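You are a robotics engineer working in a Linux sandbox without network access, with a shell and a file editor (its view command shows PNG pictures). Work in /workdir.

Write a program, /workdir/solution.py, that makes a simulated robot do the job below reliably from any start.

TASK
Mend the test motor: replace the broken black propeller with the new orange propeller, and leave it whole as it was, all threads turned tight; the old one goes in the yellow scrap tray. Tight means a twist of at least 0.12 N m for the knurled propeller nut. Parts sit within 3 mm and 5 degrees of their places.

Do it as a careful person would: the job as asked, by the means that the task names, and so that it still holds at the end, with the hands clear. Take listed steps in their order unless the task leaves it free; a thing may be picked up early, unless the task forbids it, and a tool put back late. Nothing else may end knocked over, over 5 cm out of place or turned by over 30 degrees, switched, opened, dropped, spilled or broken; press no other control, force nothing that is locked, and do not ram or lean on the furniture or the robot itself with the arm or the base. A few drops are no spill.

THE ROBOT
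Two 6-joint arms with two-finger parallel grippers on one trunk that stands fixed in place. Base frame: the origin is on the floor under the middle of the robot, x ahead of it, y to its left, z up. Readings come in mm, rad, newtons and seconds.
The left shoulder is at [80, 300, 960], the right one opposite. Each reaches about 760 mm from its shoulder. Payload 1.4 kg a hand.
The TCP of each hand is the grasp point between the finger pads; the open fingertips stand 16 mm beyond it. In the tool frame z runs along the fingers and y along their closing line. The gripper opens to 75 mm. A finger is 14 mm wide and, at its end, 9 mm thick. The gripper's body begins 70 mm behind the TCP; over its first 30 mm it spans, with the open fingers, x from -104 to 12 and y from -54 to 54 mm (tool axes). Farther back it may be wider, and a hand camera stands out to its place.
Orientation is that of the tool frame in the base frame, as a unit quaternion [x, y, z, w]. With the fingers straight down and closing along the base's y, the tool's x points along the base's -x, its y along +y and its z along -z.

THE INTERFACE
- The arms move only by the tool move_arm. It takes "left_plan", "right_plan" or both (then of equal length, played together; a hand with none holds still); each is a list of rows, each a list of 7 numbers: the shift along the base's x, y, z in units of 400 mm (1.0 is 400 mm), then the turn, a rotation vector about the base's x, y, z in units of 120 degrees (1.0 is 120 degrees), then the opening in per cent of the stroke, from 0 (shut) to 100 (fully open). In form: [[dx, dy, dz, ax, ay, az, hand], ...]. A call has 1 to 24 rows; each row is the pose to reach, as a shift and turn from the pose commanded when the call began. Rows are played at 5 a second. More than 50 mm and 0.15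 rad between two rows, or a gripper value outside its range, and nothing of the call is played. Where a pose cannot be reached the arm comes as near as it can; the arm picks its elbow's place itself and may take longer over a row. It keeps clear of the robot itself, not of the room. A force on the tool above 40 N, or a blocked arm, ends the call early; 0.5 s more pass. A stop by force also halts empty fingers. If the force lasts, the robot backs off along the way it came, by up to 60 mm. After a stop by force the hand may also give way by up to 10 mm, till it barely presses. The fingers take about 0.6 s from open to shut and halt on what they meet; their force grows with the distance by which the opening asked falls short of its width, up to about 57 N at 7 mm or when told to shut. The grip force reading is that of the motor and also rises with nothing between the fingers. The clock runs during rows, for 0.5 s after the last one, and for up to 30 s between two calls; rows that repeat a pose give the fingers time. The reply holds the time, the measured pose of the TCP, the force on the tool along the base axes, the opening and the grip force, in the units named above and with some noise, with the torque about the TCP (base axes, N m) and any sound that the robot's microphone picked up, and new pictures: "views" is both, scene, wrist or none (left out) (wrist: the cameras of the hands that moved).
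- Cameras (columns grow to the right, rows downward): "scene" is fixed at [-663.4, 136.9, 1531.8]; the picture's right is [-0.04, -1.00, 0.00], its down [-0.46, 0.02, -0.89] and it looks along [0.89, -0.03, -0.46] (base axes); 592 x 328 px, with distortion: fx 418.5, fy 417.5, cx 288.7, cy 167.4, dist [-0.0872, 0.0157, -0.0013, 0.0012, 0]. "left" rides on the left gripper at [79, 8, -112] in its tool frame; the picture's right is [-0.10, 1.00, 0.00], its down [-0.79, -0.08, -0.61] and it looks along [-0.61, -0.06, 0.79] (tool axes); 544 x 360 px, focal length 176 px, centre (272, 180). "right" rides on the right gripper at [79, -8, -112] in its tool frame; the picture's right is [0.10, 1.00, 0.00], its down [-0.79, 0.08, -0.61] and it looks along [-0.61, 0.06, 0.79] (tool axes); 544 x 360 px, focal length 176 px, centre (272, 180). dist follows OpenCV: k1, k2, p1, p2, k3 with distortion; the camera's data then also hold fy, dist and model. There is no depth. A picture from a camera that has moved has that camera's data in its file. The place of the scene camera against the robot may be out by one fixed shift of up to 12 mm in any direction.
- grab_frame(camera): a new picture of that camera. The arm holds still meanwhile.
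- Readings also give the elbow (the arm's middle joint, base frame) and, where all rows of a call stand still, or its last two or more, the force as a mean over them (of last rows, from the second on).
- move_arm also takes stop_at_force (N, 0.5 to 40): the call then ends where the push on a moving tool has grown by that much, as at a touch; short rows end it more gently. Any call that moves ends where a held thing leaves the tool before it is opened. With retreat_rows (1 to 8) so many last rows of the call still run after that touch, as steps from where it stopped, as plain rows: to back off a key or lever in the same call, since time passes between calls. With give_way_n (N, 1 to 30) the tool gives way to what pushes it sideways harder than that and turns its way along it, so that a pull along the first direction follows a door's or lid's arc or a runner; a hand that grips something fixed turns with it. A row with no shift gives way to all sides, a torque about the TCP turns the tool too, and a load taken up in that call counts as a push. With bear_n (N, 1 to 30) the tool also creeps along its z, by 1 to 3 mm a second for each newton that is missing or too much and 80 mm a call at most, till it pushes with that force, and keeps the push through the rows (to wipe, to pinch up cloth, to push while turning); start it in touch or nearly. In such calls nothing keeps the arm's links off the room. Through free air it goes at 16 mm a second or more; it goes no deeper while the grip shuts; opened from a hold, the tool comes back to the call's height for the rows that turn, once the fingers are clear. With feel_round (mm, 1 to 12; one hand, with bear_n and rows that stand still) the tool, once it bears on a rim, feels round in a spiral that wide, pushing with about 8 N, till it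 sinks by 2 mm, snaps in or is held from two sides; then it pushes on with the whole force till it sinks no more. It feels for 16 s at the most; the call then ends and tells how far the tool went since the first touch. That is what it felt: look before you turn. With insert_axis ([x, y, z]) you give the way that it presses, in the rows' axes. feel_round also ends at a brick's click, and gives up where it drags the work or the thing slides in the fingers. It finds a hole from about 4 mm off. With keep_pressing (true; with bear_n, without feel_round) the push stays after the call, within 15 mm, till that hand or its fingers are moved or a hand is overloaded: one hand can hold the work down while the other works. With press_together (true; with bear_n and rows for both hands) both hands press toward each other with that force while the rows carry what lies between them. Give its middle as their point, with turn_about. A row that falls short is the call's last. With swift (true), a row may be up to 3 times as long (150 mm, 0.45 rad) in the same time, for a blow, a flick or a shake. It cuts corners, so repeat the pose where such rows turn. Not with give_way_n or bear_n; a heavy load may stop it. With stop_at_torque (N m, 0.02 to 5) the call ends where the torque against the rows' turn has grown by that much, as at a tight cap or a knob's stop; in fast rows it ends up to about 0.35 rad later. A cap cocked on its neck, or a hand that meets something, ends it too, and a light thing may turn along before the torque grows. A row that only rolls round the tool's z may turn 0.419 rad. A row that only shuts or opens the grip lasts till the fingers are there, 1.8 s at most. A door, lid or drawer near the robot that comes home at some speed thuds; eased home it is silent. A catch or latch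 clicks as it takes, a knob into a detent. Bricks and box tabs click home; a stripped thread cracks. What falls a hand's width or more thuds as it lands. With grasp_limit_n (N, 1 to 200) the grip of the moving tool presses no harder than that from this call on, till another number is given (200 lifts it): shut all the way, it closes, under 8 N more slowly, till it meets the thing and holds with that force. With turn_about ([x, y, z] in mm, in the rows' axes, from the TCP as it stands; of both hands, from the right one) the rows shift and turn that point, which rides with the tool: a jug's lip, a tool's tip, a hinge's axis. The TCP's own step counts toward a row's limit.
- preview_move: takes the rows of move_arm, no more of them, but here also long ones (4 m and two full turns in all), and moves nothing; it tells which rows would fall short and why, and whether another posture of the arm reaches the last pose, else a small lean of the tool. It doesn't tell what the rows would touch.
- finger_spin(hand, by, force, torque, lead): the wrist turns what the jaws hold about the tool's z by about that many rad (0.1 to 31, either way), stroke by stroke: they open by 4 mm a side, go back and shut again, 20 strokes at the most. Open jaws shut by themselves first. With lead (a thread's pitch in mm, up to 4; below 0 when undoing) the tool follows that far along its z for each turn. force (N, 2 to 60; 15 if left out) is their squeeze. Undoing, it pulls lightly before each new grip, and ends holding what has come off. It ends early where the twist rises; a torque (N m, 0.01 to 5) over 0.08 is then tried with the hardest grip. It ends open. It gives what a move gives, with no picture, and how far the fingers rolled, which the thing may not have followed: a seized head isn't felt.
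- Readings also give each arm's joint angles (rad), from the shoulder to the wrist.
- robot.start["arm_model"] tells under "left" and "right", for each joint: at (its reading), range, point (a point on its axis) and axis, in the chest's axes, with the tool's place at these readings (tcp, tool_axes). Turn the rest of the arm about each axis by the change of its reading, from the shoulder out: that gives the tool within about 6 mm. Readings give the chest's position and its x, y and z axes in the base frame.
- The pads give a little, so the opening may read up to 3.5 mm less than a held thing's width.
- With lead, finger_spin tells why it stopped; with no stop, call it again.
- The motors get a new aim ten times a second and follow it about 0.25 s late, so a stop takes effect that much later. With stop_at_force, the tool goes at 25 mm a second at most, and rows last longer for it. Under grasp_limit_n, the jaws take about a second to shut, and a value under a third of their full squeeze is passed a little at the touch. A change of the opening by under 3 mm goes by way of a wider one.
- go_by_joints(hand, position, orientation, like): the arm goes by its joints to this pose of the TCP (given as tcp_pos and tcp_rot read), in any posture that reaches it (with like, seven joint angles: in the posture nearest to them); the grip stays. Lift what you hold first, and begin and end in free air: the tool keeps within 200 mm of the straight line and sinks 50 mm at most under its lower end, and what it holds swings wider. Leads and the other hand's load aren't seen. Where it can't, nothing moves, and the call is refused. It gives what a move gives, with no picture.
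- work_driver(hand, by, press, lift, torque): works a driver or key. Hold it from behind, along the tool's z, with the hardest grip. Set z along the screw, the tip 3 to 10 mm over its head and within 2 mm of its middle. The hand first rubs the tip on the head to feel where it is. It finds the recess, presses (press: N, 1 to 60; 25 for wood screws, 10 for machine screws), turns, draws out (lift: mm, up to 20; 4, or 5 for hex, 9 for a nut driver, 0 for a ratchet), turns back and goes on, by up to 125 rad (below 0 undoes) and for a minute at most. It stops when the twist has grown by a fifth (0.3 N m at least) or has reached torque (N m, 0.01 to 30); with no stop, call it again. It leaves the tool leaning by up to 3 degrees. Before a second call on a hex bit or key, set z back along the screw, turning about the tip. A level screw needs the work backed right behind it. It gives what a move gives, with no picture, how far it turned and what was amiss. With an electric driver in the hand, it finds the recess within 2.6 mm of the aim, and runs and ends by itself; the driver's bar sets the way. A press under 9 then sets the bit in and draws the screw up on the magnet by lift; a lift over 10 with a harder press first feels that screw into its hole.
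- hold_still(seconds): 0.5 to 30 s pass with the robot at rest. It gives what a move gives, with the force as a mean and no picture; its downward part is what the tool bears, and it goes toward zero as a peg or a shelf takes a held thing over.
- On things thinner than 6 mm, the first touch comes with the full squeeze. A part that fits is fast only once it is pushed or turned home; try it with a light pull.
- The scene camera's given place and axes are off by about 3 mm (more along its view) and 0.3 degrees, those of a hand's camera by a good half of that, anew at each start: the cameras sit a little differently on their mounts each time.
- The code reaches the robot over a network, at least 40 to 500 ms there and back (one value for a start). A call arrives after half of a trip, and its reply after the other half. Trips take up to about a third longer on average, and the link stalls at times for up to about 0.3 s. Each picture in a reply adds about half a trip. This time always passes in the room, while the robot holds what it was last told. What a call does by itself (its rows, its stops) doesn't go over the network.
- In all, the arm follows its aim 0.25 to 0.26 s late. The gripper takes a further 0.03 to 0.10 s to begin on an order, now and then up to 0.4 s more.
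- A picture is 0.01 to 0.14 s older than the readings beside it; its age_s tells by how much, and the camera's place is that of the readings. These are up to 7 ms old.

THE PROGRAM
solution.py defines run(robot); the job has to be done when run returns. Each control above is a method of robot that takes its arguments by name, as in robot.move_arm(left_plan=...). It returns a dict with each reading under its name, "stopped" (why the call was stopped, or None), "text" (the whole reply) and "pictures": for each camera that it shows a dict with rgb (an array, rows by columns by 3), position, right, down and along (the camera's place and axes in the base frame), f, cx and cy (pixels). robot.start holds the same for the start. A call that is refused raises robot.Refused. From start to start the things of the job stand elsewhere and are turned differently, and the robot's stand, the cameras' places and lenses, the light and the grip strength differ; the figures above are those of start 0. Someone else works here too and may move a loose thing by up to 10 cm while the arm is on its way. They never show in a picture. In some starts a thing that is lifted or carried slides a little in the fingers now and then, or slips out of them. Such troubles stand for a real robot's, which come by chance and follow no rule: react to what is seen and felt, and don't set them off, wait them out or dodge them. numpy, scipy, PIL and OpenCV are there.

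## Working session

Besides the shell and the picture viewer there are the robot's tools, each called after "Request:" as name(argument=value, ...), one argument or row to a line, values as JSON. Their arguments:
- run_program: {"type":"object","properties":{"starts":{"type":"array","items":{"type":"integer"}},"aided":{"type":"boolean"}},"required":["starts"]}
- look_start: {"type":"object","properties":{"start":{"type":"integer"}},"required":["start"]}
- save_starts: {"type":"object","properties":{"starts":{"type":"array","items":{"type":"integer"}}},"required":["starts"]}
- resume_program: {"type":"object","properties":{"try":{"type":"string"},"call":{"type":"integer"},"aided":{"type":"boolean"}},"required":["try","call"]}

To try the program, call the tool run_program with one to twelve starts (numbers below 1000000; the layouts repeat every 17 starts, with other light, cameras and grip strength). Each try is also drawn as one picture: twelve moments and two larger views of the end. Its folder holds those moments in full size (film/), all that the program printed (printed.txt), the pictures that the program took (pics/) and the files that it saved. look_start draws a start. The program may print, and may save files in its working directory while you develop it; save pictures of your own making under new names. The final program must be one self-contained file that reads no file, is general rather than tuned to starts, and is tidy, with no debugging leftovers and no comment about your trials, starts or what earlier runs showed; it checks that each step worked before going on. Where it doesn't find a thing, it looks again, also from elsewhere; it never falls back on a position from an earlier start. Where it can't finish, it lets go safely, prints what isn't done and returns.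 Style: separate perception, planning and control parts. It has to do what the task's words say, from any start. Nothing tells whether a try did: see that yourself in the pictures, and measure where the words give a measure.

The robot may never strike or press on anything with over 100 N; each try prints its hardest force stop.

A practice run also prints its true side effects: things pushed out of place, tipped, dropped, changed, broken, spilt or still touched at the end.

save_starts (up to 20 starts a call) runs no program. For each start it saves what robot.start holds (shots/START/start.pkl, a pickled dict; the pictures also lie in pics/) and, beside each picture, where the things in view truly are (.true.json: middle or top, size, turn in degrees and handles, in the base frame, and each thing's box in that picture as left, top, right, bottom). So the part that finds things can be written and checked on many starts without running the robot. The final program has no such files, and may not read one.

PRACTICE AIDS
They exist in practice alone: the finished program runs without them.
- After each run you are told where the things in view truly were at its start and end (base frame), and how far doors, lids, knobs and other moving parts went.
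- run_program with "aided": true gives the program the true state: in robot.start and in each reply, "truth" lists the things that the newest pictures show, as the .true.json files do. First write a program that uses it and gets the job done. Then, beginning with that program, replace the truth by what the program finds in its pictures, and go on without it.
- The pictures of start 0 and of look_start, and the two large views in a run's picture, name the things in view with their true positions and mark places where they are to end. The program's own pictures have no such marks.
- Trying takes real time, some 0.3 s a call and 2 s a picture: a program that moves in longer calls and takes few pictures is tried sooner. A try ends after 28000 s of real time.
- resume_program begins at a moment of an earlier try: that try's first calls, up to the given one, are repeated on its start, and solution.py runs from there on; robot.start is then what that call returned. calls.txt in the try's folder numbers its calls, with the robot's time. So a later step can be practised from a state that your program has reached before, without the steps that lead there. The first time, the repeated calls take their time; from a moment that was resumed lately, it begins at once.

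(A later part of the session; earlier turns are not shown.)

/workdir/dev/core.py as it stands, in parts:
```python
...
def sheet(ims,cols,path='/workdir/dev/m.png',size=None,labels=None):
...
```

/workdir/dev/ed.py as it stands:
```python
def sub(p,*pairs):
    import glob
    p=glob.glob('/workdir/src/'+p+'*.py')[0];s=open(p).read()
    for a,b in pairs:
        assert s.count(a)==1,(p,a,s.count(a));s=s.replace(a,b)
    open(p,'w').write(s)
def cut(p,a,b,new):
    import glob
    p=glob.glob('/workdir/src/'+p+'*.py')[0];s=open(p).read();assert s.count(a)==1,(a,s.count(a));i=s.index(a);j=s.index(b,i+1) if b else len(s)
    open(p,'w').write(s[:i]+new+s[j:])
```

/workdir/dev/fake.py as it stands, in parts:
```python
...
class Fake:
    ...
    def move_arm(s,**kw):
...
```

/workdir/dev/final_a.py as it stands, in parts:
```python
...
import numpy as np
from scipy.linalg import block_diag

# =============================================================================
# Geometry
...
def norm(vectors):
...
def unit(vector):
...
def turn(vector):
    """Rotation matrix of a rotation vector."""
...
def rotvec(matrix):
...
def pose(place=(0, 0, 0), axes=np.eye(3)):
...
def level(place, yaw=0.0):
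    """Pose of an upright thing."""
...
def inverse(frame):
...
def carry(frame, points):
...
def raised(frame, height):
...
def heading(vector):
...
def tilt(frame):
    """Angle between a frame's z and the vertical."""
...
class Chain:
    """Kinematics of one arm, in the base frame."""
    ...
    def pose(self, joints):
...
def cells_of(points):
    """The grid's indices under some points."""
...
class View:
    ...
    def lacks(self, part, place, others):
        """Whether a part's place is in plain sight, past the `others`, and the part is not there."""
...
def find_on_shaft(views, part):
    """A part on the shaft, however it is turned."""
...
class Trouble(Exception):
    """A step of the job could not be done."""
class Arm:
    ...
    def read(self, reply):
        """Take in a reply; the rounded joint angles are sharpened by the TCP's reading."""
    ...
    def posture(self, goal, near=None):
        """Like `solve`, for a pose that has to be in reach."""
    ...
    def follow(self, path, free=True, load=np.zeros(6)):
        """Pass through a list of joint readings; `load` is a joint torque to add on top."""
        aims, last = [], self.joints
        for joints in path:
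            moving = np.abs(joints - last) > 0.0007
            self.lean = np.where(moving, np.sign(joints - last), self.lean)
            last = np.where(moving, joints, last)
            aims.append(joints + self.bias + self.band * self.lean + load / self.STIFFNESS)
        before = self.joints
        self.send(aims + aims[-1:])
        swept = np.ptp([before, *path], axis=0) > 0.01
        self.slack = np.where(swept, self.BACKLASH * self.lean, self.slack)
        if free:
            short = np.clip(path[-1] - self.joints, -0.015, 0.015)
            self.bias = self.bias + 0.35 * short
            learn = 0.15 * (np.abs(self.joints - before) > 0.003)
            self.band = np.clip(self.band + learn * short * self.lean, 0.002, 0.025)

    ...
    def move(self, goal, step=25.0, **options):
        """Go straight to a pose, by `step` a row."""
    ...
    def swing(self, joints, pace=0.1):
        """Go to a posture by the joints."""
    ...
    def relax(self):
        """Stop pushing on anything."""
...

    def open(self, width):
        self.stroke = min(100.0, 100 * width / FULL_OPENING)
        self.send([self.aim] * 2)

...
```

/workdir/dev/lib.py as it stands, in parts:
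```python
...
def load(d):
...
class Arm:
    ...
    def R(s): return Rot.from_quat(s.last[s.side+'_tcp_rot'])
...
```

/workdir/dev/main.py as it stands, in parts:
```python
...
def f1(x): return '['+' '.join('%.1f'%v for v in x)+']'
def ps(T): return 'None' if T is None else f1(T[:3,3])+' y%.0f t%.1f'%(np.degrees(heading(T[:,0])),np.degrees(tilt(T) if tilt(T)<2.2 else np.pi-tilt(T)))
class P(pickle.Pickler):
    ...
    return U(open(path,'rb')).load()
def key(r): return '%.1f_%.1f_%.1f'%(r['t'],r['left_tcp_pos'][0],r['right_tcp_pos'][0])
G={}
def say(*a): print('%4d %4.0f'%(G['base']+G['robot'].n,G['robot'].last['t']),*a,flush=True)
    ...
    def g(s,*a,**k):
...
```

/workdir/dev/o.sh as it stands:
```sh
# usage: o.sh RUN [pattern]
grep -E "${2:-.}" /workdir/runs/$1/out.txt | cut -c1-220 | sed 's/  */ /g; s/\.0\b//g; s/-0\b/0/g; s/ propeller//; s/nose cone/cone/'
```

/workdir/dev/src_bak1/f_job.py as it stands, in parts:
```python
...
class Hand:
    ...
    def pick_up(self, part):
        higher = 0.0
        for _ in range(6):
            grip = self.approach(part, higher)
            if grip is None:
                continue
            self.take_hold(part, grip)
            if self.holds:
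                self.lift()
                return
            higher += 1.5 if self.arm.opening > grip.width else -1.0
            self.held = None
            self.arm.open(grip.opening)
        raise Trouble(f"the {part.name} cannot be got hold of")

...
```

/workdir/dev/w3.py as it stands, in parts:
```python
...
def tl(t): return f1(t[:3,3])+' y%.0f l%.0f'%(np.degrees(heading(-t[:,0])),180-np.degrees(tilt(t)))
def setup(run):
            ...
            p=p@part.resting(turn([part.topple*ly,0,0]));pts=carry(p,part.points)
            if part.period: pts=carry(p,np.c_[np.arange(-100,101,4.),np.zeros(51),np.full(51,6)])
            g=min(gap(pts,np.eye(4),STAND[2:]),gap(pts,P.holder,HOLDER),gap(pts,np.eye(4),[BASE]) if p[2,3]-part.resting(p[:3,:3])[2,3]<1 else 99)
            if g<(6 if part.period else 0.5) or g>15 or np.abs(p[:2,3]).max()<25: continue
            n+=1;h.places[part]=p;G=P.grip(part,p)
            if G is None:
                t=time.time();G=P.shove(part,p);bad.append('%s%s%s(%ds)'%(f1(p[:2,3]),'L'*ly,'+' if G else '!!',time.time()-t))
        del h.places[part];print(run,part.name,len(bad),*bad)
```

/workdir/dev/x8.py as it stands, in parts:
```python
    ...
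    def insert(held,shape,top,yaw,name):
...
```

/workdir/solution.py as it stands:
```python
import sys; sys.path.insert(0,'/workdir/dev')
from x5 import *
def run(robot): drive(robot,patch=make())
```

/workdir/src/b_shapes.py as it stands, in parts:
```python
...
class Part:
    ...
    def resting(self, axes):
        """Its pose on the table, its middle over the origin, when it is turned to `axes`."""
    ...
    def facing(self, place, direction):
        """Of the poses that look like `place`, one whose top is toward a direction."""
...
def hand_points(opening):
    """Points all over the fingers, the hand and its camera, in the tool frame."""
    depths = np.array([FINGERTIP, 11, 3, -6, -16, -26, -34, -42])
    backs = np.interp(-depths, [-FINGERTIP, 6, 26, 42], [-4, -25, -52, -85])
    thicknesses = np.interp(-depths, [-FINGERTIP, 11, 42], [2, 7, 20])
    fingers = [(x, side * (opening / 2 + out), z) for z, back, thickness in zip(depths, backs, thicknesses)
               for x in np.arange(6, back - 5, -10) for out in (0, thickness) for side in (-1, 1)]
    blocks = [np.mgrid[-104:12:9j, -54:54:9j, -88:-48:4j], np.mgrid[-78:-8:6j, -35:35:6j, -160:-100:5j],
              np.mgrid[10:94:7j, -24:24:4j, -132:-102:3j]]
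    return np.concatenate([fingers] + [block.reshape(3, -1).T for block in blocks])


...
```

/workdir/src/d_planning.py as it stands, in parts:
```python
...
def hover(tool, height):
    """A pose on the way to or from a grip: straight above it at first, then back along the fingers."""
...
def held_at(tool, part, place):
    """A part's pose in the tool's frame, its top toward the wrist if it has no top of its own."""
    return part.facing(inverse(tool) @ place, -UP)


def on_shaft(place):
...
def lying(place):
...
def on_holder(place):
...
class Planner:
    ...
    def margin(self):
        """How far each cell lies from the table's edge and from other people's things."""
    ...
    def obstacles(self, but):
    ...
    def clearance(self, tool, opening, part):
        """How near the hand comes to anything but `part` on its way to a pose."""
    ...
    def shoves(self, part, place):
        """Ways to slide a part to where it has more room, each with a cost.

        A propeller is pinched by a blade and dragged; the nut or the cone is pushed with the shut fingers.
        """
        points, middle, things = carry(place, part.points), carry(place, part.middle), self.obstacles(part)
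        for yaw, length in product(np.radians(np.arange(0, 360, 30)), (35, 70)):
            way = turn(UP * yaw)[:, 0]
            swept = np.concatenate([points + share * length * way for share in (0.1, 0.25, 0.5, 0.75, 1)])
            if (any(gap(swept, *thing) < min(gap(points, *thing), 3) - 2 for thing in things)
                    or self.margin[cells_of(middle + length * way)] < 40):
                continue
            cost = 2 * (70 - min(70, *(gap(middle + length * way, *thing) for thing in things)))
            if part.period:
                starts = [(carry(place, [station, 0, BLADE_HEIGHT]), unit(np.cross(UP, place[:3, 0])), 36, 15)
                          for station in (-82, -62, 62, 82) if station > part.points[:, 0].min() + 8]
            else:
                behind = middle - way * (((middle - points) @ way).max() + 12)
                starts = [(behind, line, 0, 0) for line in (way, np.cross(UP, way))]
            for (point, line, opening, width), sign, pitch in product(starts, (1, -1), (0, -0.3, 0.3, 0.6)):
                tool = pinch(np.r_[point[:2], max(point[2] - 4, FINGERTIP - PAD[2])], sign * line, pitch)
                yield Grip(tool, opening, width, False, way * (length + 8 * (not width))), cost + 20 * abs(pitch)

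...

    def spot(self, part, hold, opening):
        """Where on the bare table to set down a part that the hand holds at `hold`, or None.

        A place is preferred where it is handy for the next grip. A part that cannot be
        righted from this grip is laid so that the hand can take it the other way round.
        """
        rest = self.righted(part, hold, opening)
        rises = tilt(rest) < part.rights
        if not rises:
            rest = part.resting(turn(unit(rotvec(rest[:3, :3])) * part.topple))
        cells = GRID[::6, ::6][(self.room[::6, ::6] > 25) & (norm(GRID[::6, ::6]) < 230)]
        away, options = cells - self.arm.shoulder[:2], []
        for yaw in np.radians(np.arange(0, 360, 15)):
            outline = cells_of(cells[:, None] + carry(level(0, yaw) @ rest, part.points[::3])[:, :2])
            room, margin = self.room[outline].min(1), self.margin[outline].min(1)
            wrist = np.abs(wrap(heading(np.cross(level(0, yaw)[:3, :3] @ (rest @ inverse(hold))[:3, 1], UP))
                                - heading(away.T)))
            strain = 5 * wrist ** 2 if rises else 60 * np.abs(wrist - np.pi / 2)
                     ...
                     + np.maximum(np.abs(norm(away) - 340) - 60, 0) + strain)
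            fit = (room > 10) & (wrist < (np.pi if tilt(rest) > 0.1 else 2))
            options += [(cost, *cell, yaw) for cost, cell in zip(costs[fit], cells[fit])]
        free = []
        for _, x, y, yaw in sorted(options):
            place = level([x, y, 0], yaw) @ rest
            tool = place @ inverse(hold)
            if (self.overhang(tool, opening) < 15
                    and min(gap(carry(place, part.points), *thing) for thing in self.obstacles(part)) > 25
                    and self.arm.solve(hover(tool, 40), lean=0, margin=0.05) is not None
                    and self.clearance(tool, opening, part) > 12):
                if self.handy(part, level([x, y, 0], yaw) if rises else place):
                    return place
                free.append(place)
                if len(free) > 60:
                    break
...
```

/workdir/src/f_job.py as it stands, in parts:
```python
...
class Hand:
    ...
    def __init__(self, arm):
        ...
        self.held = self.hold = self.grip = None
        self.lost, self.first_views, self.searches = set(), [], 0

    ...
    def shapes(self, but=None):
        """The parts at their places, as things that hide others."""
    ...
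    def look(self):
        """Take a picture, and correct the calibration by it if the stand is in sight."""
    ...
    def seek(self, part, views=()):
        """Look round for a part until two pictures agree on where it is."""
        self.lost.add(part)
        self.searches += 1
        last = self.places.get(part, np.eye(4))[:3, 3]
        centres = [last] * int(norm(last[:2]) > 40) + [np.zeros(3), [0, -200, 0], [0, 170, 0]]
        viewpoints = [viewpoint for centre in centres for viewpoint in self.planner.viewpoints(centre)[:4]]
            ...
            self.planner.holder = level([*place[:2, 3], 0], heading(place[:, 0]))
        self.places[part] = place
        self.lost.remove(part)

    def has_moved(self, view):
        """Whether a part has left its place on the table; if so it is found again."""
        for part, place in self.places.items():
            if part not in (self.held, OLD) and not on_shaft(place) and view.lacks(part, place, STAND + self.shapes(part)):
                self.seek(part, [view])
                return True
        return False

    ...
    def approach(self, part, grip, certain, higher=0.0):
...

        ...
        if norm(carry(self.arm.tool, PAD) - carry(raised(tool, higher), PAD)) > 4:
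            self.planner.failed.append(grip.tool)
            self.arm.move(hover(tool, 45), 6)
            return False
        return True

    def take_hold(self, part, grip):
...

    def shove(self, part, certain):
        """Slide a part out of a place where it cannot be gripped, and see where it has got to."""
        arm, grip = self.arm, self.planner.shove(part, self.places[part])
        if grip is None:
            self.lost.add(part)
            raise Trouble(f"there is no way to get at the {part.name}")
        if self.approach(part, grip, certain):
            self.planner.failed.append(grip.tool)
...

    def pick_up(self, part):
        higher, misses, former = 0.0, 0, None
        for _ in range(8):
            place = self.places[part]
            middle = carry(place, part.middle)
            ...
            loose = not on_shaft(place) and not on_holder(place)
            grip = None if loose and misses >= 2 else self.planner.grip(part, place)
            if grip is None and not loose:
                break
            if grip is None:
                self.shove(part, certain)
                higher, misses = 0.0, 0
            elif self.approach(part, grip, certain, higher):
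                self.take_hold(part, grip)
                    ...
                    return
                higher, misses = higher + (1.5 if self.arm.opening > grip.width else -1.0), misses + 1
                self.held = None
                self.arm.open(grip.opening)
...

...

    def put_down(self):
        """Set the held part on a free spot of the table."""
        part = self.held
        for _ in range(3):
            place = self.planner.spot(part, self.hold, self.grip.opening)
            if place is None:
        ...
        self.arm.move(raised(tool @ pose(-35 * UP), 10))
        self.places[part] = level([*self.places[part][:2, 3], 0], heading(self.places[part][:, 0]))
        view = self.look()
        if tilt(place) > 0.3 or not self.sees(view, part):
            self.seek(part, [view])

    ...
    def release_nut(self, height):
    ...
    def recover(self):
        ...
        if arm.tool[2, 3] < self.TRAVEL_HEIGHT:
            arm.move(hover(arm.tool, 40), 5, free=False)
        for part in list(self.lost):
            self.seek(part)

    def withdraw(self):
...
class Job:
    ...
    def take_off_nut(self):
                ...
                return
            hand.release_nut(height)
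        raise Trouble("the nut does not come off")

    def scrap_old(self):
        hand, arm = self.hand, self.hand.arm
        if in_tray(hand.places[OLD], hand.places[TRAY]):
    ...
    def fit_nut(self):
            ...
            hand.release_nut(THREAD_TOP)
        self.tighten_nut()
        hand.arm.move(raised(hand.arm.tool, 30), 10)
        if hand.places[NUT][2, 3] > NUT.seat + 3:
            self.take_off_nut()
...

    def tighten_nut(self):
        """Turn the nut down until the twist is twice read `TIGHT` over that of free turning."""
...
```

View /workdir/dev/m.png

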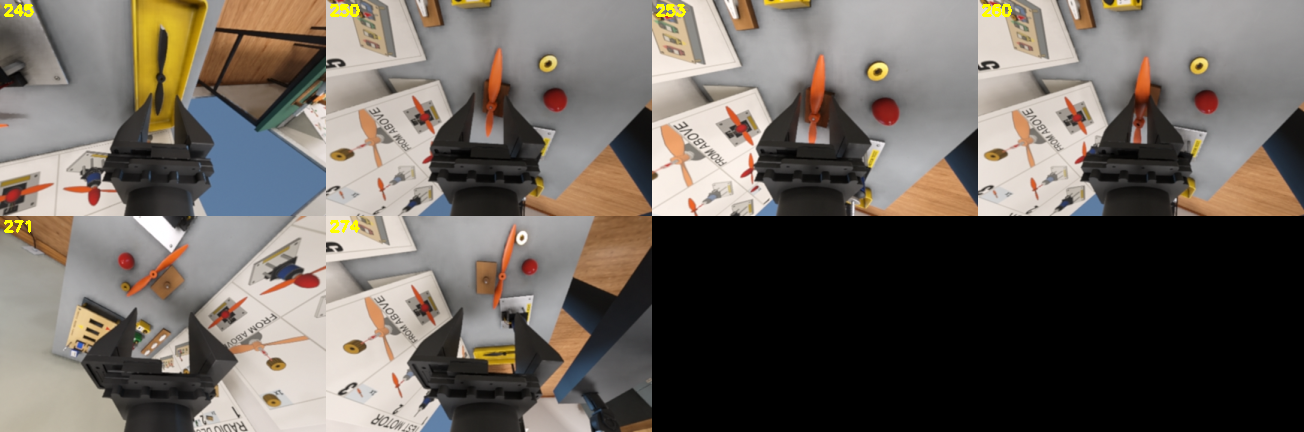

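```bash
cd /workdir/dev; cat > j2.py <<'E'
"""median of commanded - measured joints between stops"""
from core import *
for run in sys.argv[1:]:
  L=load('../runs/'+run);side=[k for k in L[30][1] if k.endswith('plan')][0][:-5]
  ch=Chain(L[0][2],side);T=ch.pose(ch.home);E=[];o=run
  def flush():
    global o,E
    if len(E)>3: o+='\n   %d calls: %s'%(len(E),np.round(np.median(E,0),1))
    E=[]
  for i,(n,kw,r) in enumerate(L):
    m=np.array(r[side+'_joint angles'])[Chain.JOINTS];M=ch.pose(m)
    if side+'_plan' in kw:
        row=np.array(kw[side+'_plan'][-1]);T=pose(T[:3,3]+400*row[:3],turn(row[3:6]*np.radians(120))@T[:3,:3])
        if r['stopped']: flush();T=M;o+=' stop %d %s'%(i,r['stopped'][30:60]);continue
        E.append(np.r_[(T-M)[:3,3],1e3*rotvec(T[:3,:3]@M[:3,:3].T)])
  flush();print(o)
E
python j2.py 042_start17 042_start20 042_start23 $(cd ../runs; grep -l "was stopped" 03[69]*/out.txt | cut -d/ -f1)
```

```text
042_start17
   410 calls: [ 0.2  0.1  0.9 -1.4 -2.9 -0.3] stop 412 the arm was blocked (hand on s
   7 calls: [  6.2   5.3 -50.4  41.9  -3.3  -2.9] stop 420  the arm was blocked (hand on 
   837 calls: [  3.3  -1.5  10.1  10.5 -10.7 -11.6]
042_start20
   220 calls: [ 0.5  0.2  2.4  2.5 -7.9 -0.9] stop 225  the held thing left the tool;
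   350 calls: [-0.2 -4.1 -1.6  0.   1.2  2.7]
042_start23
   490 calls: [-0.  -0.6  0.8 -1.4 -4.3 -1.5] stop 495 the held thing left the tool; 
   45 calls: [-1.   0.3  4.8 -1.1 -7.2  1.9]
036_start118
   220 calls: [ 0.6  0.4  2.9  2.3 -8.8 -0.5] stop 225  the held thing left the tool;
   35 calls: [ 0.6 -1.5  0.   4.3 -4.1  0. ]
039_start108
   159 calls: [ 0.3  0.2  1.5 -3.8 -6.2 -0.5] stop 164  the held thing left the tool;
   83 calls: [ 0.3 -0.2 -0.3 -1.3  0.7 -1.5]
039_start118
   28 calls: [ 0.1  1.   0.2 -1.6 -4.4  0.4] stop 33  the held thing left the tool;
   495 calls: [ 0.2  0.3  1.6  2.1 -4.1 -2.5]
```

```bash
cd /workdir/dev; cat > x6.py <<'E'
from main import *
from scipy.spatial.transform import Rotation
def patch(job):
    arm=job.arms[0];R=G['robot'];ch=arm.chain
    def show(t): say(t,np.round((arm.aim-arm.joints)*1e3),arm.reply['left_tcp_pos'],arm.reply['stopped'],arm.opening)
    def sync():
        T=ch.pose(arm.aim)
        try: r=R.go_by_joints(hand='left',position=T[:3,3].tolist(),orientation=Rotation.from_matrix(T[:3,:3]).as_quat().tolist(),like=np.insert(arm.aim,2,0).tolist())
        except R.Refused as e: say('refused',e);return
        arm.read(r);say(r['text'][:150].replace('\n','|'))
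    def updown():
        t=arm.tool
        for h in (30,0,30,0): arm.move(raised(t,h),free=False);show('  h%d'%h)
    arm.open(40);arm.swing(arm.posture(raised(ch.pose(ch.home),60)));updown()
    sync();show('sync0');updown()
    for d in ([.02,0,.03,0,0,0.03],[0,.005,.005,0,0,0],[0,0,.1,0.05,0,0]):
        arm.read(R.move_arm(left_plan=[d+[arm.stroke]]*3));show('off');sync();show('sync');updown()
    return True
E
cd /workdir; printf "import sys; sys.path.insert(0,'/workdir/dev')\nfrom x6 import *\ndef run(robot): drive(robot,patch=patch)\n" > solution.py
```

```text
(no output)
```

Request:
run_program(
  starts=[17],
  aided=true,
)

```text
start 17: the program ran to its end; ended at 34 s after 29 calls; force stops 0; side effects: none; picture: runs/043_start17/film.png
truly, at the start (base frame, mm): orange propeller middle [584.0, 179.0, 771.0], turned -38.0 degrees; red nose cone middle [396.0, 170.0, 871.0], turned -45.0 degrees; broken black propeller middle [389.0, 176.0, 843.0], turned -45.0 degrees; scrap tray top [283.0, 354.0, 744.0], turned -45.0 degrees; yellow scrap tray middle [283.0, 354.0, 755.0], turned -45.0 degrees; propeller leaflet middle [584.0, 440.0, 873.0], turned -48.0 degrees; propeller holder middle [584.0, 179.0, 759.0], turned -38.0 degrees; plywood deck middle [668.0, -138.0, 781.0], turned -45.0 degrees; blue radio battery middle [767.0, -286.0, 752.0], turned -40.0 degrees; yellow servo middle [668.0, 46.0, 763.0], turned -48.0 degrees; white servo horn middle [732.0, 103.0, 757.0], turned -45.0 degrees; grey receiver middle [817.0, -237.0, 752.0], turned -49.0 degrees
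truly, at the end (base frame, mm): orange propeller middle [584.0, 179.0, 771.0], turned -38.0 degrees; red nose cone middle [396.0, 170.0, 871.0], turned -45.0 degrees; broken black propeller middle [389.0, 176.0, 843.0], turned -45.0 degrees; scrap tray top [283.0, 354.0, 744.0], turned -45.0 degrees; yellow scrap tray middle [283.0, 354.0, 755.0], turned -45.0 degrees; propeller leaflet middle [584.0, 440.0, 873.0], turned -48.0 degrees; propeller holder middle [584.0, 179.0, 759.0], turned -38.0 degrees; plywood deck middle [668.0, -138.0, 781.0], turned -45.0 degrees; blue radio battery middle [767.0, -286.0, 752.0], turned -40.0 degrees; yellow servo middle [668.0, 46.0, 763.0], turned -48.0 degrees; white servo horn middle [732.0, 103.0, 757.0], turned -45.0 degrees; grey receiver middle [817.0, -237.0, 752.0], turned -49.0 degrees
```

```bash
cd /workdir; sh dev/o.sh 043_start17; sh dev/o.sh 042_start17 | awk '$1+0>=485' | grep screw | awk '{print $1,$6,$10,$12}' | head -60 | tr '\n' '|'
```

```text
 3 4 h30 [ 1. 11. -10. 8. -4. 2.] [398, 304.2, 976.1] None 39.7
 4 5 h0 [ 1. 10. 7. -9. 4. 5.] [395.9, 304.7, 945] None 39.7
 5 7 h30 [ 7. 11. -8. 2. -6. -2.] [396.9, 303.5, 976.8] None 39.7
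 6 8 h0 [ 5. 12. 9. -9. -6. 2.] [396.6, 302.3, 945.9] None 39.7
 7 9 t: 8.6|left_tcp_pos: [396.9, 302.6, 945.1]|left_tcp_rot: [0, 1, 0.004, 0.001]|left_contact_force: [1.2, 0.1, 0.2]|left_moment: [0.01, 0.02, 0
 7 9 sync0 [ 5. 9. 9. -7. -6. 3.] [396.9, 302.6, 945.1] None 39.7
 8 10 h30 [ 6. 10. -5. 2. -6. 7.] [397.2, 302.6, 975.8] None 39.7
 9 11 h0 [ 6. 11. 20. -20. -7. 7.] [396.2, 302.8, 947.2] None 39.7
 10 12 h30 [ 5. 11. -3. -3. -6. 6.] [396.1, 302, 976.7] None 39.7
 11 13 h0 [ -5. 10. 20. -18. -7. -7.] [396.5, 304.1, 946.6] None 39.7
 12 14 off [ 1. -15. 76. -53. -2. -45.] [401.8, 304, 951.9] None 39.7
 13 15 t: 15.4|left_tcp_pos: [395.5, 304.5, 935]|left_tcp_rot: [0.004, 1, 0.003, 0.014]|left_contact_force: [1.7, 0.4, 0.2]|left_moment: [0.04, 0.03,
 13 15 sync [ 1. -12. 1. 0. -3. -8.] [395.5, 304.5, 935] None 39.7
 14 17 h30 [ -6. -17. -3. 2. -6. -2.] [396.1, 306, 965.3] None 39.7
 15 18 h0 [-4. 2. 23. -7. -4. 7.] [398.5, 306.1, 934.6] None 39.7
 16 19 h30 [ 6. -27. 14. -6. 6. 5.] [398.2, 304.3, 966.3] None 39.7
 17 20 h0 [ 4. -18. 13. -9. 6. -9.] [395.3, 303.5, 934.1] None 39.7
 18 21 off [ 4. -16. 12. -11. 5. -6.] [394.7, 304.7, 934.6] None 39.7
 19 22 t: 22.1|left_tcp_pos: [394.7, 303.9, 933.5]|left_tcp_rot: [0.003, 1, 0.003, 0.017]|left_contact_force: [3.6, 0.3, 0.3]|left_moment: [0.04, 0.02, 
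 19 22 sync [ 4. -16. 8. -6. 6. -6.] [394.7, 303.9, 933.5] None 39.7
 20 23 h30 [ 6. -17. -4. 1. 5. -7.] [394.9, 303.4, 963.9] None 39.7
 21 24 h0 [ 4. 13. 9. -11. 3. -7.] [393.2, 303.4, 933.8] None 39.7
 22 26 h30 [ -6. -15. -19. 11. -5. -3.] [393.7, 304.9, 961] None 39.7
 23 27 h0 [-6. 12. 8. -3. 4. 2.] [394.8, 305, 932.9] None 39.7
 24 28 off [ -39. 9. 140. -156. -93. -45.] [391.6, 306.7, 966.9] None 39.7
 25 29 t: 28.9|left_tcp_pos: [395, 305.6, 932.9]|left_tcp_rot: [0.011, 1, 0.009, 0.017]|left_contact_force: [0.4, 0, 1.3]|left_moment: [0.01, 0, 0
 25 29 sync [-9. 8. 14. -8. -8. -8.] [395, 305.6, 932.9] None 39.7
 26 30 h30 [ -6. -15. -17. 12. 4. 3.] [394.9, 305.8, 960.6] None 39.7
 27 31 h0 [ -5. 7. 19. -11. -5. -5.] [395.9, 305.7, 933] None 39.7
 28 32 h30 [ -4. -20. -5. 4. 5. 9.] [395.6, 306.4, 961.9] None 39.7
 29 34 h0 [ 6. 8. 14. -3. 4. 3.] [396.5, 304.4, 932.2] None 39.7
496 0.03 133.6 22.4|497 0.05 134.5 22.4|498 0.04 134.2 22.4|507 0.03 134.6 22.4|508 0.04 135.5 22.4|509 0.02 135.4 22.4|518 0.05 133.8 22.2|519 0.05 134.6 22.2|520 0.06 134.5 22.2|529 0.07 133.7 22|530 0.07 134.4 22|531 0.03 134.6 22|539 0.04 132.9 22.4|540 0.03 133.5 21.9|541 0.01 133.4 21.9|549 0.01 131.5 21.8|550 0.03 132.1 21.8|551 0.02 132.2 21.8|560 0.02 131.2 22|561 0.06 132.1 22|562 0.06 131.8 22|570 0.07 130.3 22|571 0.02 131 22|572 0.01 131.1 22|580 0.01 131.1 21.8|581 0.02 130.9 21.8|582 0.05 130.9 21.8|583 0.03 131.1 21.8|584 0.00 131.4 21.8|585 0.03 131.3 21.8|586 0.03 131.4 21.8|587 0.03 131.9 21.8|588 0.03 131.8 21.8|589 0.03 132 21.8|590 0.05 132.2 21.8|591 0.04 132 21.8|592 0.00 131.7 21.8|593 0.03 131.7 21.8|601 0.02 129.4 22.1|602 0.06 129.7 22.1|603 0.00 129.6 22.1|604 0.06 129.8 22.1|605 0.04 129.6 22.1|606 0.01 130 22.1|607 0.05 129.9 22.1|608 0.03 130.7 22.1|609 0.06 130.6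 22.1|610 0.02 130.6 22.1|611 0.00 130.7 22.1|612 0.01 130.5 22.1|613 0.06 130.7 22.1|614 0.05 130.5 22.1|622 0.04 129.2 21.6|623 0.07 129.1 21.6|624 0.03 129.2 21.6|625 0.05 129.3 21.6|626 0.03 129.5 21.6|627 0.03 129.6 21.6|628 0.02 129.6 21.6|629 0.04 130.3 21.6|
```

```bash
cd /workdir/dev; python j.py 042_start17 402 424; python - <<'E'
from core import *
L=load('../runs/042_start17')
ims=[r['pictures']['left']['rgb'][...,::-1] for i,(n,k,r) in enumerate(L) if 330<i<428 and r.get('pictures')]
ids=[i for i,(n,k,r) in enumerate(L) if 330<i<428 and r.get('pictures')]
sheet(ims,5,size=270,labels=ids)
E
```

```text
402 1 [ 0.31  0.81  0.9   1.45  1.59 -1.13] [  5  -3  26 -16   8   6] [491.  205.6 930.4] [-2.4, 2.4, -0.4]
403 8 [ 0.26  0.94  0.69  1.52  1.59 -0.5 ] [ -8  -1  20 -11   4   4] [492.3 210.2 922.9] [0.9, 0.2, 0.1]
404 8 [ 0.25  0.89  1.08  1.13  1.58 -0.5 ] [  1  83  42 -82   7   3] [495.8 210.5 845.7] [3.1, -0.5, 18.0]
405 2 [ 0.26  0.89  1.09  1.16  1.54 -0.48] [  -3   82   38 -108   49  -10] [486.3 203.9 844. ] [0.4, -1.6, 16.1]
406 1 [ 0.26  0.89  1.09  1.16  1.54 -0.48] [  -3   82   38 -108   49  -10] [486.3 203.9 844. ] [0.1, -1.4, 16.6]
407 6 [ 0.26  0.89  1.1   1.14  1.54 -0.49] [   2  134   65 -176   58  -17] [486.1 202.  841.1] [-3.7, -0.6, 26.6]
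408 2 [ 0.26  0.89  1.1   1.14  1.54 -0.49] [   0  134   65 -176   58  -17] [486.1 202.  841.1] [-3.4, 0.0, 26.6]
409 1 [ 0.26  0.89  1.1   1.14  1.54 -0.49] [   0  134   65 -176   58  -17] [486.1 202.  841.2] [-4.0, 0.0, 26.7]
410 18 [ 0.26  0.88  1.13  1.12  1.54 -0.49] [  -8  168   63 -205   63  -18] [483.8 203.9 834.8] [-3.2, -1.6, 32.4]
411 2 [ 0.26  0.86  1.17  1.09  1.54 -0.49] [  -9  166   97 -218   68  -20] [483.  204.  834.4] [-0.2, -2.0, 35.5]
412 2 [ 0.26  0.84  1.16  1.1   1.53 -0.49] [0 0 0 0 0 0] [485.8 201.3 848.2] [1.8, -0.2, 6.4]
413 11 [ 0.26  0.83  1.06  1.23  1.54 -0.49] [ -3 -29 -46  32  -2  -5] [482.5 205.1 876.6] [-0.2, 0.2, -0.9]
414 7 [ 0.25  0.89  1.1   1.16  1.56 -0.5 ] [   1   94   36 -121   41   -3] [482.2 211.1 841.3] [-4.3, -0.3, 22.7]
415 2 [ 0.25  0.89  1.1   1.16  1.56 -0.5 ] [   1   94   36 -121   41   -3] [482.2 211.1 841.3] [-3.0, 0.1, 22.9]
416 1 [ 0.25  0.89  1.1   1.16  1.56 -0.5 ] [   1   94   36 -121   41   -3] [482.2 211.1 841.2] [-3.2, -0.4, 23.0]
417 6 [ 0.26  0.9   1.11  1.15  1.56 -0.5 ] [   0  126   73 -195   41    7] [479.5 207.6 833.9] [-1.3, -0.5, 31.7]
418 2 [ 0.26  0.9   1.11  1.15  1.56 -0.5 ] [   0  126   73 -193   41    7] [479.7 207.1 833.8] [-0.7, -1.0, 31.7]
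419 1 [ 0.27  0.9   1.11  1.15  1.56 -0.5 ] [  -1  126   73 -191   41    5] [479.9 207.1 833.8] [-1.5, -0.1, 31.7]
420 17 [ 0.26  0.87  1.12  1.15  1.56 -0.49] [0 0 0 0 0 0] [482.9 207.3 847.7] [3.6, -0.5, 7.1]
421 11 [ 0.26  0.86  0.99  1.29  1.56 -0.5 ] [ -3 -20 -48  38  -2  -6] [483.1 208.9 881.4] [-0.2, -0.8, -0.6]
422 7 [ 0.23  0.9   1.09  1.18  1.57 -0.27] [  -3   88   61 -147   33   20] [477.9 213.5 839. ] [-2.8, 1.9, 25.1]
423 2 [ 0.23  0.9   1.09  1.18  1.57 -0.27] [  -3   88   61 -147   33   19] [478.  213.5 838.9] [-2.3, 0.3, 25.1]
424 1 [ 0.23  0.9   1.09  1.18  1.57 -0.27] [  -3   88   61 -147   33   19] [478.  213.5 838.9] [-1.4, 0.7, 25.2]
```

View /workdir/dev/m.png

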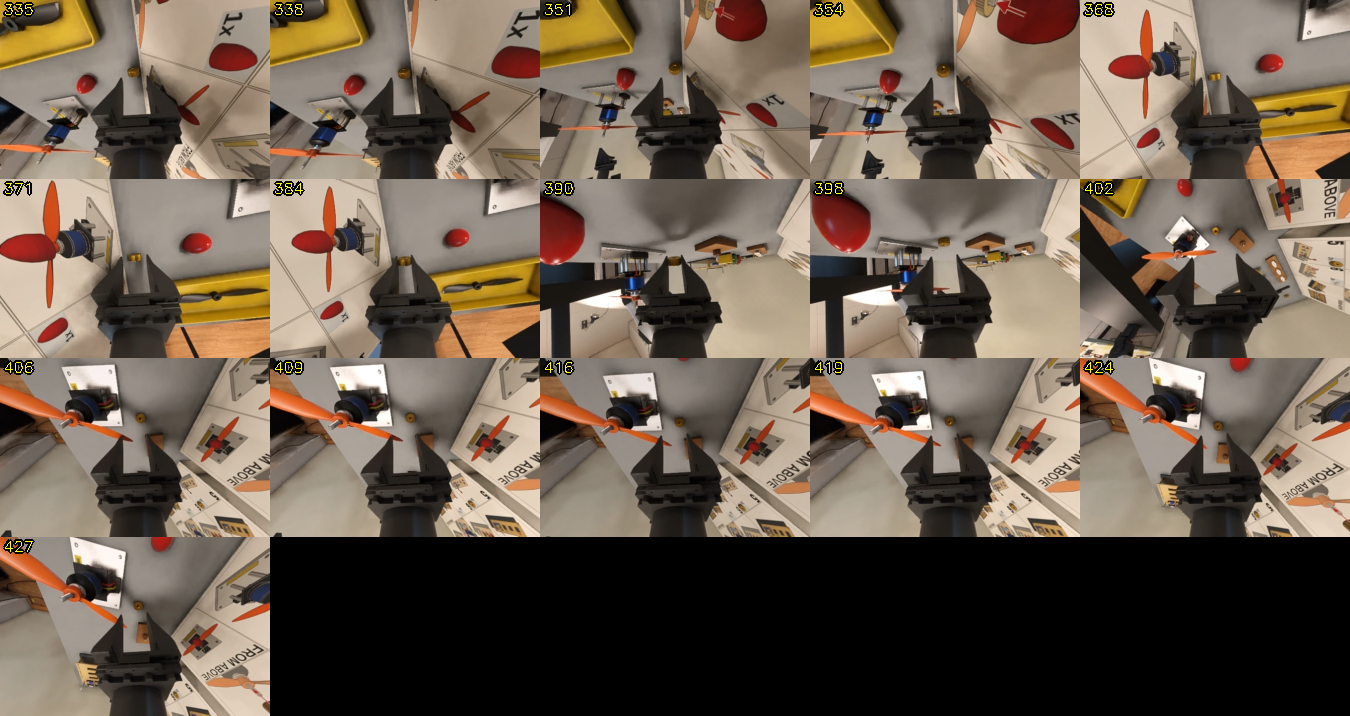

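```bash
cd /workdir/dev; python - <<'E'
from core import *
ims=[cv2.imread('../runs/042_start%d/film.png'%s)[590:] for s in (25,27)]
cv2.imwrite('m.png',cv2.resize(np.vstack(ims),None,fx=.8,fy=.8,interpolation=cv2.INTER_AREA))
s=load('../runs/043_start17')[0][2];ch=Chain(s,'left');print(carry(inverse(ch.tool),ch.points).round(0))
E
sh o.sh 042_start25 "hold|seated|SEATED" | tail -5 | cut -c1-140
```

```text
[[ 337.   -4.  -34.]
 [ 317.   -3.  -75.]
 [ 198.   -1. -311.]
 [ -44.    1. -240.]
 [ -83.    0. -166.]
 [ -44.   -0. -131.]]
 543 1016 seated nut 
 559 1046 hold [0.3 0.1 19.9] d [0.2 0.3 0.2 0.2 0.5 0] at [8.7 -135.6 44.7] y-135 t0.6 
 564 1058 hold [0 0 20.2] d [0.1 0.2 0.3 0.4 0.7 0] at [-2.1 -2.5 145.7] y0 t0.1 
 566 1060 hold [0.1 0.1 20.4] d [0.1 0 0.2 0.3 0.4 0] at [0.1 0.1 128.2] y0 t0.4 
 575 1075 seated cone 
```

View /workdir/dev/m.png

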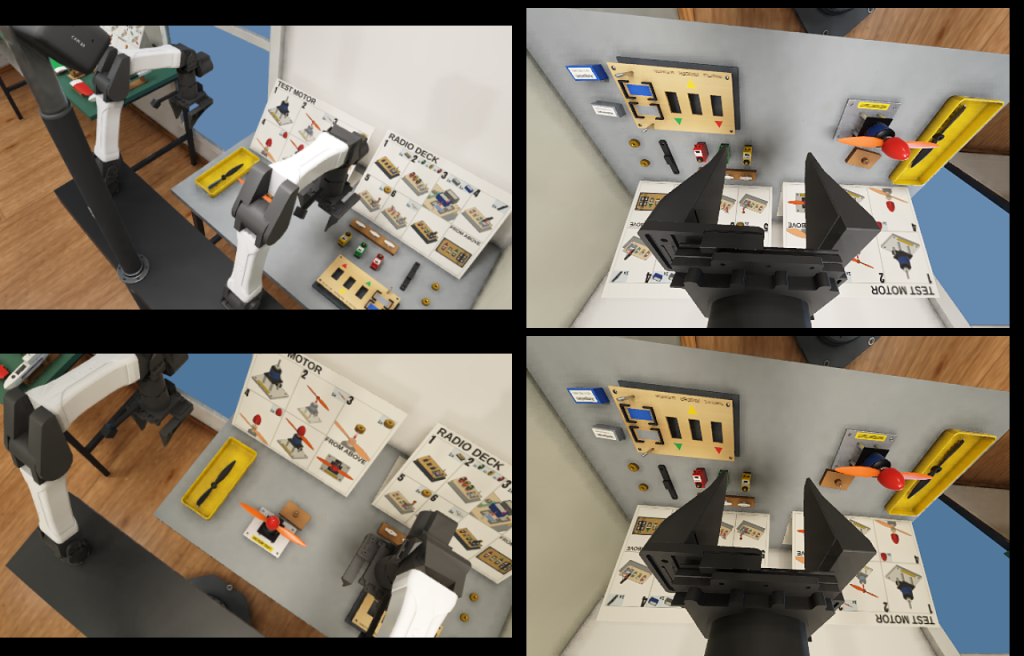

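```bash
cd /workdir/dev; python - <<'E'
from ed import *
sub('a',("from scipy.linalg import block_diag\n","from scipy.linalg import block_diag\nfrom scipy.spatial.transform import Rotation\n"))
sub('b',("""              np.mgrid[10:94:7j, -24:24:4j, -132:-102:3j]]""","""              np.mgrid[10:94:7j, -24:24:4j, -132:-102:3j], np.mgrid[-99:11:8j, -55:55:8j, -280:-175:6j]]"""),
('"""Points all over the fingers, the hand and its camera, in the tool frame."""','"""Points all over the fingers, the hand, its camera and the wrist, in the tool frame."""'))
sub('e',("""        if free:
            short =""","""        if free and norm((self.chain.pose(path[-1]) - self.chain.pose(self.joints))[:3, 3]) > 22:
            self.relax()
            raise Trouble("the hand has run into something")
        if free:
            short ="""),
("""    def open(self, width):""","""    def regain(self):
        \"\"\"Rows count from the commanded pose, which is unsure after a stop. Set it anew, in free air.\"\"\"
        tool = self.chain.pose(self.joints)
        with suppress(self.robot.Refused):
            self.read(self.robot.go_by_joints(hand=self.side, position=tool[:3, 3].tolist(),
                                              orientation=Rotation.from_matrix(tool[:3, :3]).as_quat().tolist(),
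                                              like=np.insert(self.joints, 2, 0).tolist()))
            self.aim, self.bias, self.lean = self.joints, np.zeros(6), np.zeros(6)

    def open(self, width):"""))
sub('d',('''    """A part's pose in the tool's frame, its top toward the wrist if it has no top of its own."""
    return part.facing(inverse(tool) @ place, -UP)''','''    """A part's pose in the tool's frame. A propeller fits either way up, so its top is taken to face the wrist."""
    return part.facing(inverse(tool) @ place, -UP) if part.period else inverse(tool) @ place'''),
("""        if part.period:
            lines = [] if lying(place) or on_holder(place) else [frame[:3, 1]]
        elif upright:
            lines = [turn(UP * (self.yaw(body) + yaw))[:, 1] for yaw in np.radians(np.arange(0, 180, 15))]
        else:
            lines = [unit(np.cross(UP, frame[:3, 2]))]
        spans = [(line, part.width) for line in lines]
        if lying(place) and part is NUT:
            spans.append((frame[:3, 2], part.thickness))
""","""        if part.period:
            spans = [] if lying(place) or on_holder(place) else [(frame[:3, 1], part.width)]
        elif upright or tilt(place) > np.pi - 0.3:
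            spans = [(turn(UP * (self.yaw(body) + yaw))[:, 1], part.width) for yaw in np.arange(0, np.pi, np.pi / 12)]
        else:
            spans = [(unit(np.cross(UP, frame[:3, 2])), part.width)]
            if lying(place) and part is NUT:
                spans.append((frame[:3, 2], part.thickness))
"""),
("part.resting(turn(unit(rotvec(rest[:3, :3])) * part.topple))","part.resting(turn(unit(rotvec(rest[:3, :3])) * max(part.topple, tilt(rest))))"),
("""        for yaw, length in product(np.radians(np.arange(0, 360, 30)), (35, 70)):
            way = turn(UP * yaw)[:, 0]
""","""        for yaw, length in product(np.radians(np.arange(0, 360, 30)), (35, 70)):
            way = turn(UP * (heading(place[:, 0]) + yaw))[:, 0]
"""))
sub('f',("self.lost, self.first_views, self.searches = set(), [], 0","self.lost, self.dim, self.first_views, self.searches = set(), set(), [], 0"),
("""        last = self.places.get(part, np.eye(4))[:3, 3]
""","""        top, last = self.places.get(part, np.eye(4))[:3, 2:].T
"""),
("""        self.places[part] = place
        self.lost.remove(part)
""","""        self.places[part] = part.facing(place, top) if part is NUT else place
        self.lost.remove(part)
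        if not part.period and on_shaft(self.places[NEW]):
            blades = find_on_shaft(views, NEW)
            if blades.score > 0.5:
                self.places[NEW] = level(UP * NEW.seat, heading(blades.pose[:, 0]))
"""),
("""        \"\"\"Whether a part has left its place on the table; if so it is found again.\"\"\"
        for part, place in self.places.items():
            if part not in (self.held, OLD) and not on_shaft(place) and view.lacks(part, place, STAND + self.shapes(part)):
                self.seek(part, [view])
                return True
""","""        \"\"\"Whether a part seems to have left its place on the table; if so it is found again.

        One that turns out to be where it was is too `dim` there to be watched in passing.
        \"\"\"
        for part, place in self.places.items():
            watched = part not in (self.held, OLD, *self.dim) and not on_shaft(place)
            if watched and view.lacks(part, place, STAND + self.shapes(part)):
                self.seek(part, [view])
                if norm(carry(self.places[part], part.middle) - carry(place, part.middle)) < 8:
                    self.dim.add(part)
                return True
"""),
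("""            self.planner.failed.append(grip.tool)
            self.arm.move(hover(tool, 45), 6)
            return False
        return True
""","""            self.planner.failed.append(grip.tool)
            self.arm.move(hover(tool, 45), 6)
            return False
        return True
"""),
("""        higher, misses, former = 0.0, 0, None
        for _ in range(8):
""","""        higher, former, failures = 0.0, None, len(self.planner.failed)
        for _ in range(10):
"""),
("""            grip = None if loose and misses >= 2 else self.planner.grip(part, place)
            if grip is None and not loose:
                break
            if grip is None:
                self.shove(part, certain)
                higher, misses = 0.0, 0
            elif self.approach""","""            grip = self.planner.grip(part, place)
            shove = None
            if loose and (grip is None or len(self.planner.failed) >= failures + 2):
                shove = self.planner.shove(part, place)
            if shove:
                self.shove(part, shove, certain)
                higher, failures = 0.0, len(self.planner.failed)
            elif grip is None:
                break
            elif self.approach"""),
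("""                higher, misses = higher + (1.5 if self.arm.opening > grip.width else -1.0), misses + 1
""","""                higher += 1.5 if self.arm.opening > grip.width else -1.0
"""),
("""    def shove(self, part, certain):
        \"\"\"Slide a part out of a place where it cannot be gripped, and see where it has got to.\"\"\"
        arm, grip = self.arm, self.planner.shove(part, self.places[part])
        if grip is None:
            self.lost.add(part)
            raise Trouble(f"there is no way to get at the {part.name}")
""","""    def shove(self, part, grip, certain):
        \"\"\"Slide a part out of a place where it cannot be gripped, and see where it has got to.\"\"\"
        arm = self.arm
"""),
("""        self.places[part] = level([*self.places[part][:2, 3], 0], heading(self.places[part][:, 0]))
        view = self.look()
""","""        if tilt(place) <= 0.3:
            self.places[part] = level([*self.places[part][:2, 3], 0], heading(self.places[part][:, 0]))
        view = self.look()
"""),
("""            arm.move(hover(arm.tool, 40), 5, free=False)
        for part in list(self.lost):
""","""            arm.move(hover(arm.tool, 40), 5, free=False)
        arm.regain()
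        for part in list(self.lost):
"""),
("""        self.tighten_nut()
        hand.arm.move(raised(hand.arm.tool, 30), 10)
        if hand.places""","""        tight = self.tighten_nut()
        hand.arm.move(raised(hand.arm.tool, 30), 10)
        if not tight:
            self.take_off_nut()
            hand.places[NUT] = NUT.facing(hand.places[NUT], -UP)
            raise Trouble("the nut's thread does not catch, so it is upside down")
        if hand.places"""),
("""        \"\"\"Turn the nut down until the twist is twice read `TIGHT` over that of free turning.\"\"\"""",
"""        \"\"\"Turn the nut down. Tells whether the twist was twice read `TIGHT` over that of free turning.\"\"\""""),
("""                    hand.release_nut(height)
                    return
            hand.release_nut(height)
        raise Trouble("the nut does not get tight")
""","""                    hand.release_nut(height)
                    return True
            hand.release_nut(height)
        return False
"""))
E
cat > w5.py <<'E'
from w3 import *
h,P=setup('../runs/024_start24');h.places[CONE]=level([-28,-136,0]);h.places[NUT]=level([-4,-196,0]);h.places[OLD]=level([50,210,4]);p=h.places[NEW]=level([40.5,-122.3,0.5],np.radians(73))
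print(ps(P.holder));g=P.grip(NEW,p);print(g and (tl(g.tool),g.opening,P.clearance(g.tool,g.opening,NEW)))
S=list(P.shoves(NEW,p));print(len(S),{tuple(s.shift.round()) for s,c in S});g=P.shove(NEW,p);print(g and (tl(g.tool),g.shift))
pts=carry(p,NEW.points);print([round(gap(pts,*t),1) for t in P.obstacles(NEW)])
for yaw in range(0,360,30):
  for L in (35,70):
    way=turn(UP*np.radians(73+yaw))[:,0];sw=np.concatenate([pts+s*L*way for s in(.1,.25,.5,.75,1)]);print(yaw,L,[int(gap(sw,*t)) for t in P.obstacles(NEW)],int(P.margin[cells_of(p[:3,3]+L*way)]),end=' | ')
  print()
E
python w5.py; sh o.sh 042_start24 "orange" | head -8
```

```text
[83.0 -121.0 0.0] y-99 t0.0
None
96 {(np.float64(10.0), np.float64(33.0), np.float64(0.0)), (np.float64(-20.0), np.float64(-67.0), np.float64(0.0)), (np.float64(20.0), np.float64(67.0), np.float64(0.0))}
None
[np.float64(4.3), np.float64(234.7), np.float64(1.4), np.float64(1.8), np.float64(30.4), np.float64(224.3), np.float64(183.9)]
0 35 [1, 235, 0, 2, 30, 190, 150] 61 | 0 70 [1, 236, 0, 3, 30, 157, 116] 62 | 
30 35 [0, 226, 2, -4, 14, 190, 149] 77 | 30 70 [-6, 218, 4, -2, 3, 156, 115] 97 | 
60 35 [-4, 210, 4, -5, 1, 198, 158] 91 | 60 70 [-4, 187, 6, -5, -7, 173, 132] 120 | 
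90 35 [-3, 201, 4, -4, -2, 214, 173] 94 | 90 70 [-4, 168, 8, -4, -8, 203, 163] 128 | 
120 35 [-2, 200, 4, -4, 1, 225, 184] 91 | 120 70 [-2, 167, 7, -4, -11, 225, 185] 123 | 
150 35 [-2, 209, 3, -3, 16, 226, 186] 80 | 150 70 [-2, 184, 4, -3, 0, 229, 188] 94 | 
180 35 [2, 224, 0, 0, 30, 227, 187] 62 | 180 70 [2, 214, 1, 0, 30, 231, 190] 60 | 
210 35 [5, 235, -9, 2, 32, 227, 187] 44 | 210 70 [6, 236, -9, 5, 33, 231, 190] 26 | 
240 35 [6, 237, -10, 4, 33, 226, 186] 29 | 240 70 [9, 239, -10, 7, 36, 229, 189] 2 | 
270 35 [5, 238, -10, 5, 33, 225, 184] 26 | 270 70 [8, 241, -10, 8, 37, 226, 185] 0 | 
300 35 [4, 238, -10, 5, 33, 216, 176] 29 | 300 70 [5, 241, -10, 8, 36, 208, 168] 2 | 
330 35 [2, 237, -10, 4, 32, 200, 160] 43 | 330 70 [3, 239, -10, 6, 34, 176, 136] 26 | 
 14 35 FOUND orange [83.3 -119.9 26.1] y80 t3.3 TRUE [83 -121 25.5] y-99 t0 1 4 views 0.97
 213 457 sees orange [82.3 -119.7 26.9] y80 t3 TRUE [83 -121 25.5] y-99 t0
 216 461 sees orange [81.7 -120 27.4] y80 t2.8 TRUE [83 -121 25.5] y-99 t0
 219 466 took orange [70.2 -166.6 43.2] y-100 t19 askew op 19
 222 472 spot orange [140 20 0] y105 t0
 223 478 DROP orange [72 -120 163] y80 t2.6
 235 506 FOUND orange [40.1 -121.9 0.2] y73 t3.5 TRUE [41 -123 0.5] y-107 t0 1 2 views 0.96
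 240 532 sees orange [40.2 -122.4 0.5] y73 t3.5 TRUE [41 -123 0.5] y-107 t0
```

```bash
cd /workdir/dev; python - <<'E'
from ed import *
sub('f',("""    def pick_up(self, part):
""","""    def make_room(self, part):
        \"\"\"Move the nut and the cone if they crowd a part on the table. Tells whether they did.\"\"\"
        near = [other for other in (NUT, CONE) if other is not part and not on_shaft(self.places[other])
                and gap(carry(self.places[other], other.points), self.places[part], part.shape) < 40]
        for other in near:
            self.pick_up(other, insist=False)
            self.put_down(berth=50)
        return bool(near)

    def pick_up(self, part, insist=True):
        \"\"\"Grip and lift a part, shoving it about first if need be and, to `insist`, moving others too.\"\"\"
"""),
("""            elif grip is None:
                break
""","""            elif grip is None:
                if not (loose and insist and self.make_room(part)):
                    break
"""),
("""    def put_down(self):
        \"\"\"Set the held part on a free spot of the table.\"\"\"""","""    def put_down(self, berth=25):
        \"\"\"Set the held part on a free spot of the table, `berth` away from the job's other things.\"\"\""""),
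("self.planner.spot(part, self.hold, self.grip.opening)","self.planner.spot(part, self.hold, self.grip.opening, berth)"))
sub('d',("def spot(self, part, hold, opening):","def spot(self, part, hold, opening, berth):"),("for thing in self.obstacles(part)) > 25","for thing in self.obstacles(part)) > berth"))
E
cat > w5.py <<'E'
from w3 import *
h,P=setup('../runs/024_start24');h.places[CONE]=level([-28,-136,0]);h.places[NUT]=level([-4,-196,0]);h.places[OLD]=level([50,210,4]);p=h.places[NEW]=level([40.5,-122.3,0.5],np.radians(73))
for o in (NUT,CONE):
    g=P.grip(o,h.places[o]);print(g and tl(g.tool));t=time.time();s=P.spot(o,held_at(g.tool,o,h.places[o]),g.opening,50);print(ps(s),time.time()-t)
    if s is not None: h.places[o]=s
    g=P.grip(NEW,p);print(g and tl(g.tool));g=P.shove(NEW,p);print(g and (tl(g.tool),g.shift))
for run in ('17','22','29'):
  h,P=setup('../runs/024_start'+run);h.places[CONE]=level([-28,-136,0]);p=NUT.facing(level([100,40,0]),-UP)
  for it in range(3):
    t=time.time();h.places[NUT]=p;g=P.grip(NUT,p);p=P.spot(NUT,held_at(g.tool,NUT,p),g.opening,25);print(run,tl(g.tool),g.width,f1(p[:3,3]),np.degrees(tilt(p)).round(),round(time.time()-t))
    if tilt(p)<0.87: break
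    p=level([*p[:2,3],0])@NUT.resting(turn(unit(np.cross(UP,p[:3,2]))*np.pi/2))
E
python w5.py
```

```text
[-8.2 -194.8 18.9] y-16 l26
[-64.0 -220.0 0.0] y45 t0.0 5.353203535079956
None
('[22.4 -181.6 18.5] y73 l0', array([-20.47, -66.94,   0.  ]))
[-28.0 -136.0 20.0] y-6 l0
[-52.0 -136.0 -0.4] y15 t0.0 1.561783790588379
None
('[22.4 -181.6 18.5] y73 l0', array([-20.47, -66.94,   0.  ]))
17 [105.0 40.2 19.5] y-8 l30 23.0 [104.3 61.9 13.0] 99.0 26
17 [104.3 61.9 21.5] y-3 l0 12.0 [116.2 35.8 6.7] 39.0 4
22 [97.2 40.1 19.4] y-6 l16 23.0 [-100.2 -11.4 16.0] 131.0 74
22 [-100.0 -15.8 20.5] y92 l26 23.0 [-100.1 -12.8 5.7] 32.0 11
29 [102.6 36.1 17.9] y-56 l28 23.0 [107.3 -23.1 13.0] 99.0 22
29 [107.3 -23.1 21.5] y-34 l0 12.0 [138.3 -168.6 6.7] 39.0 71
```

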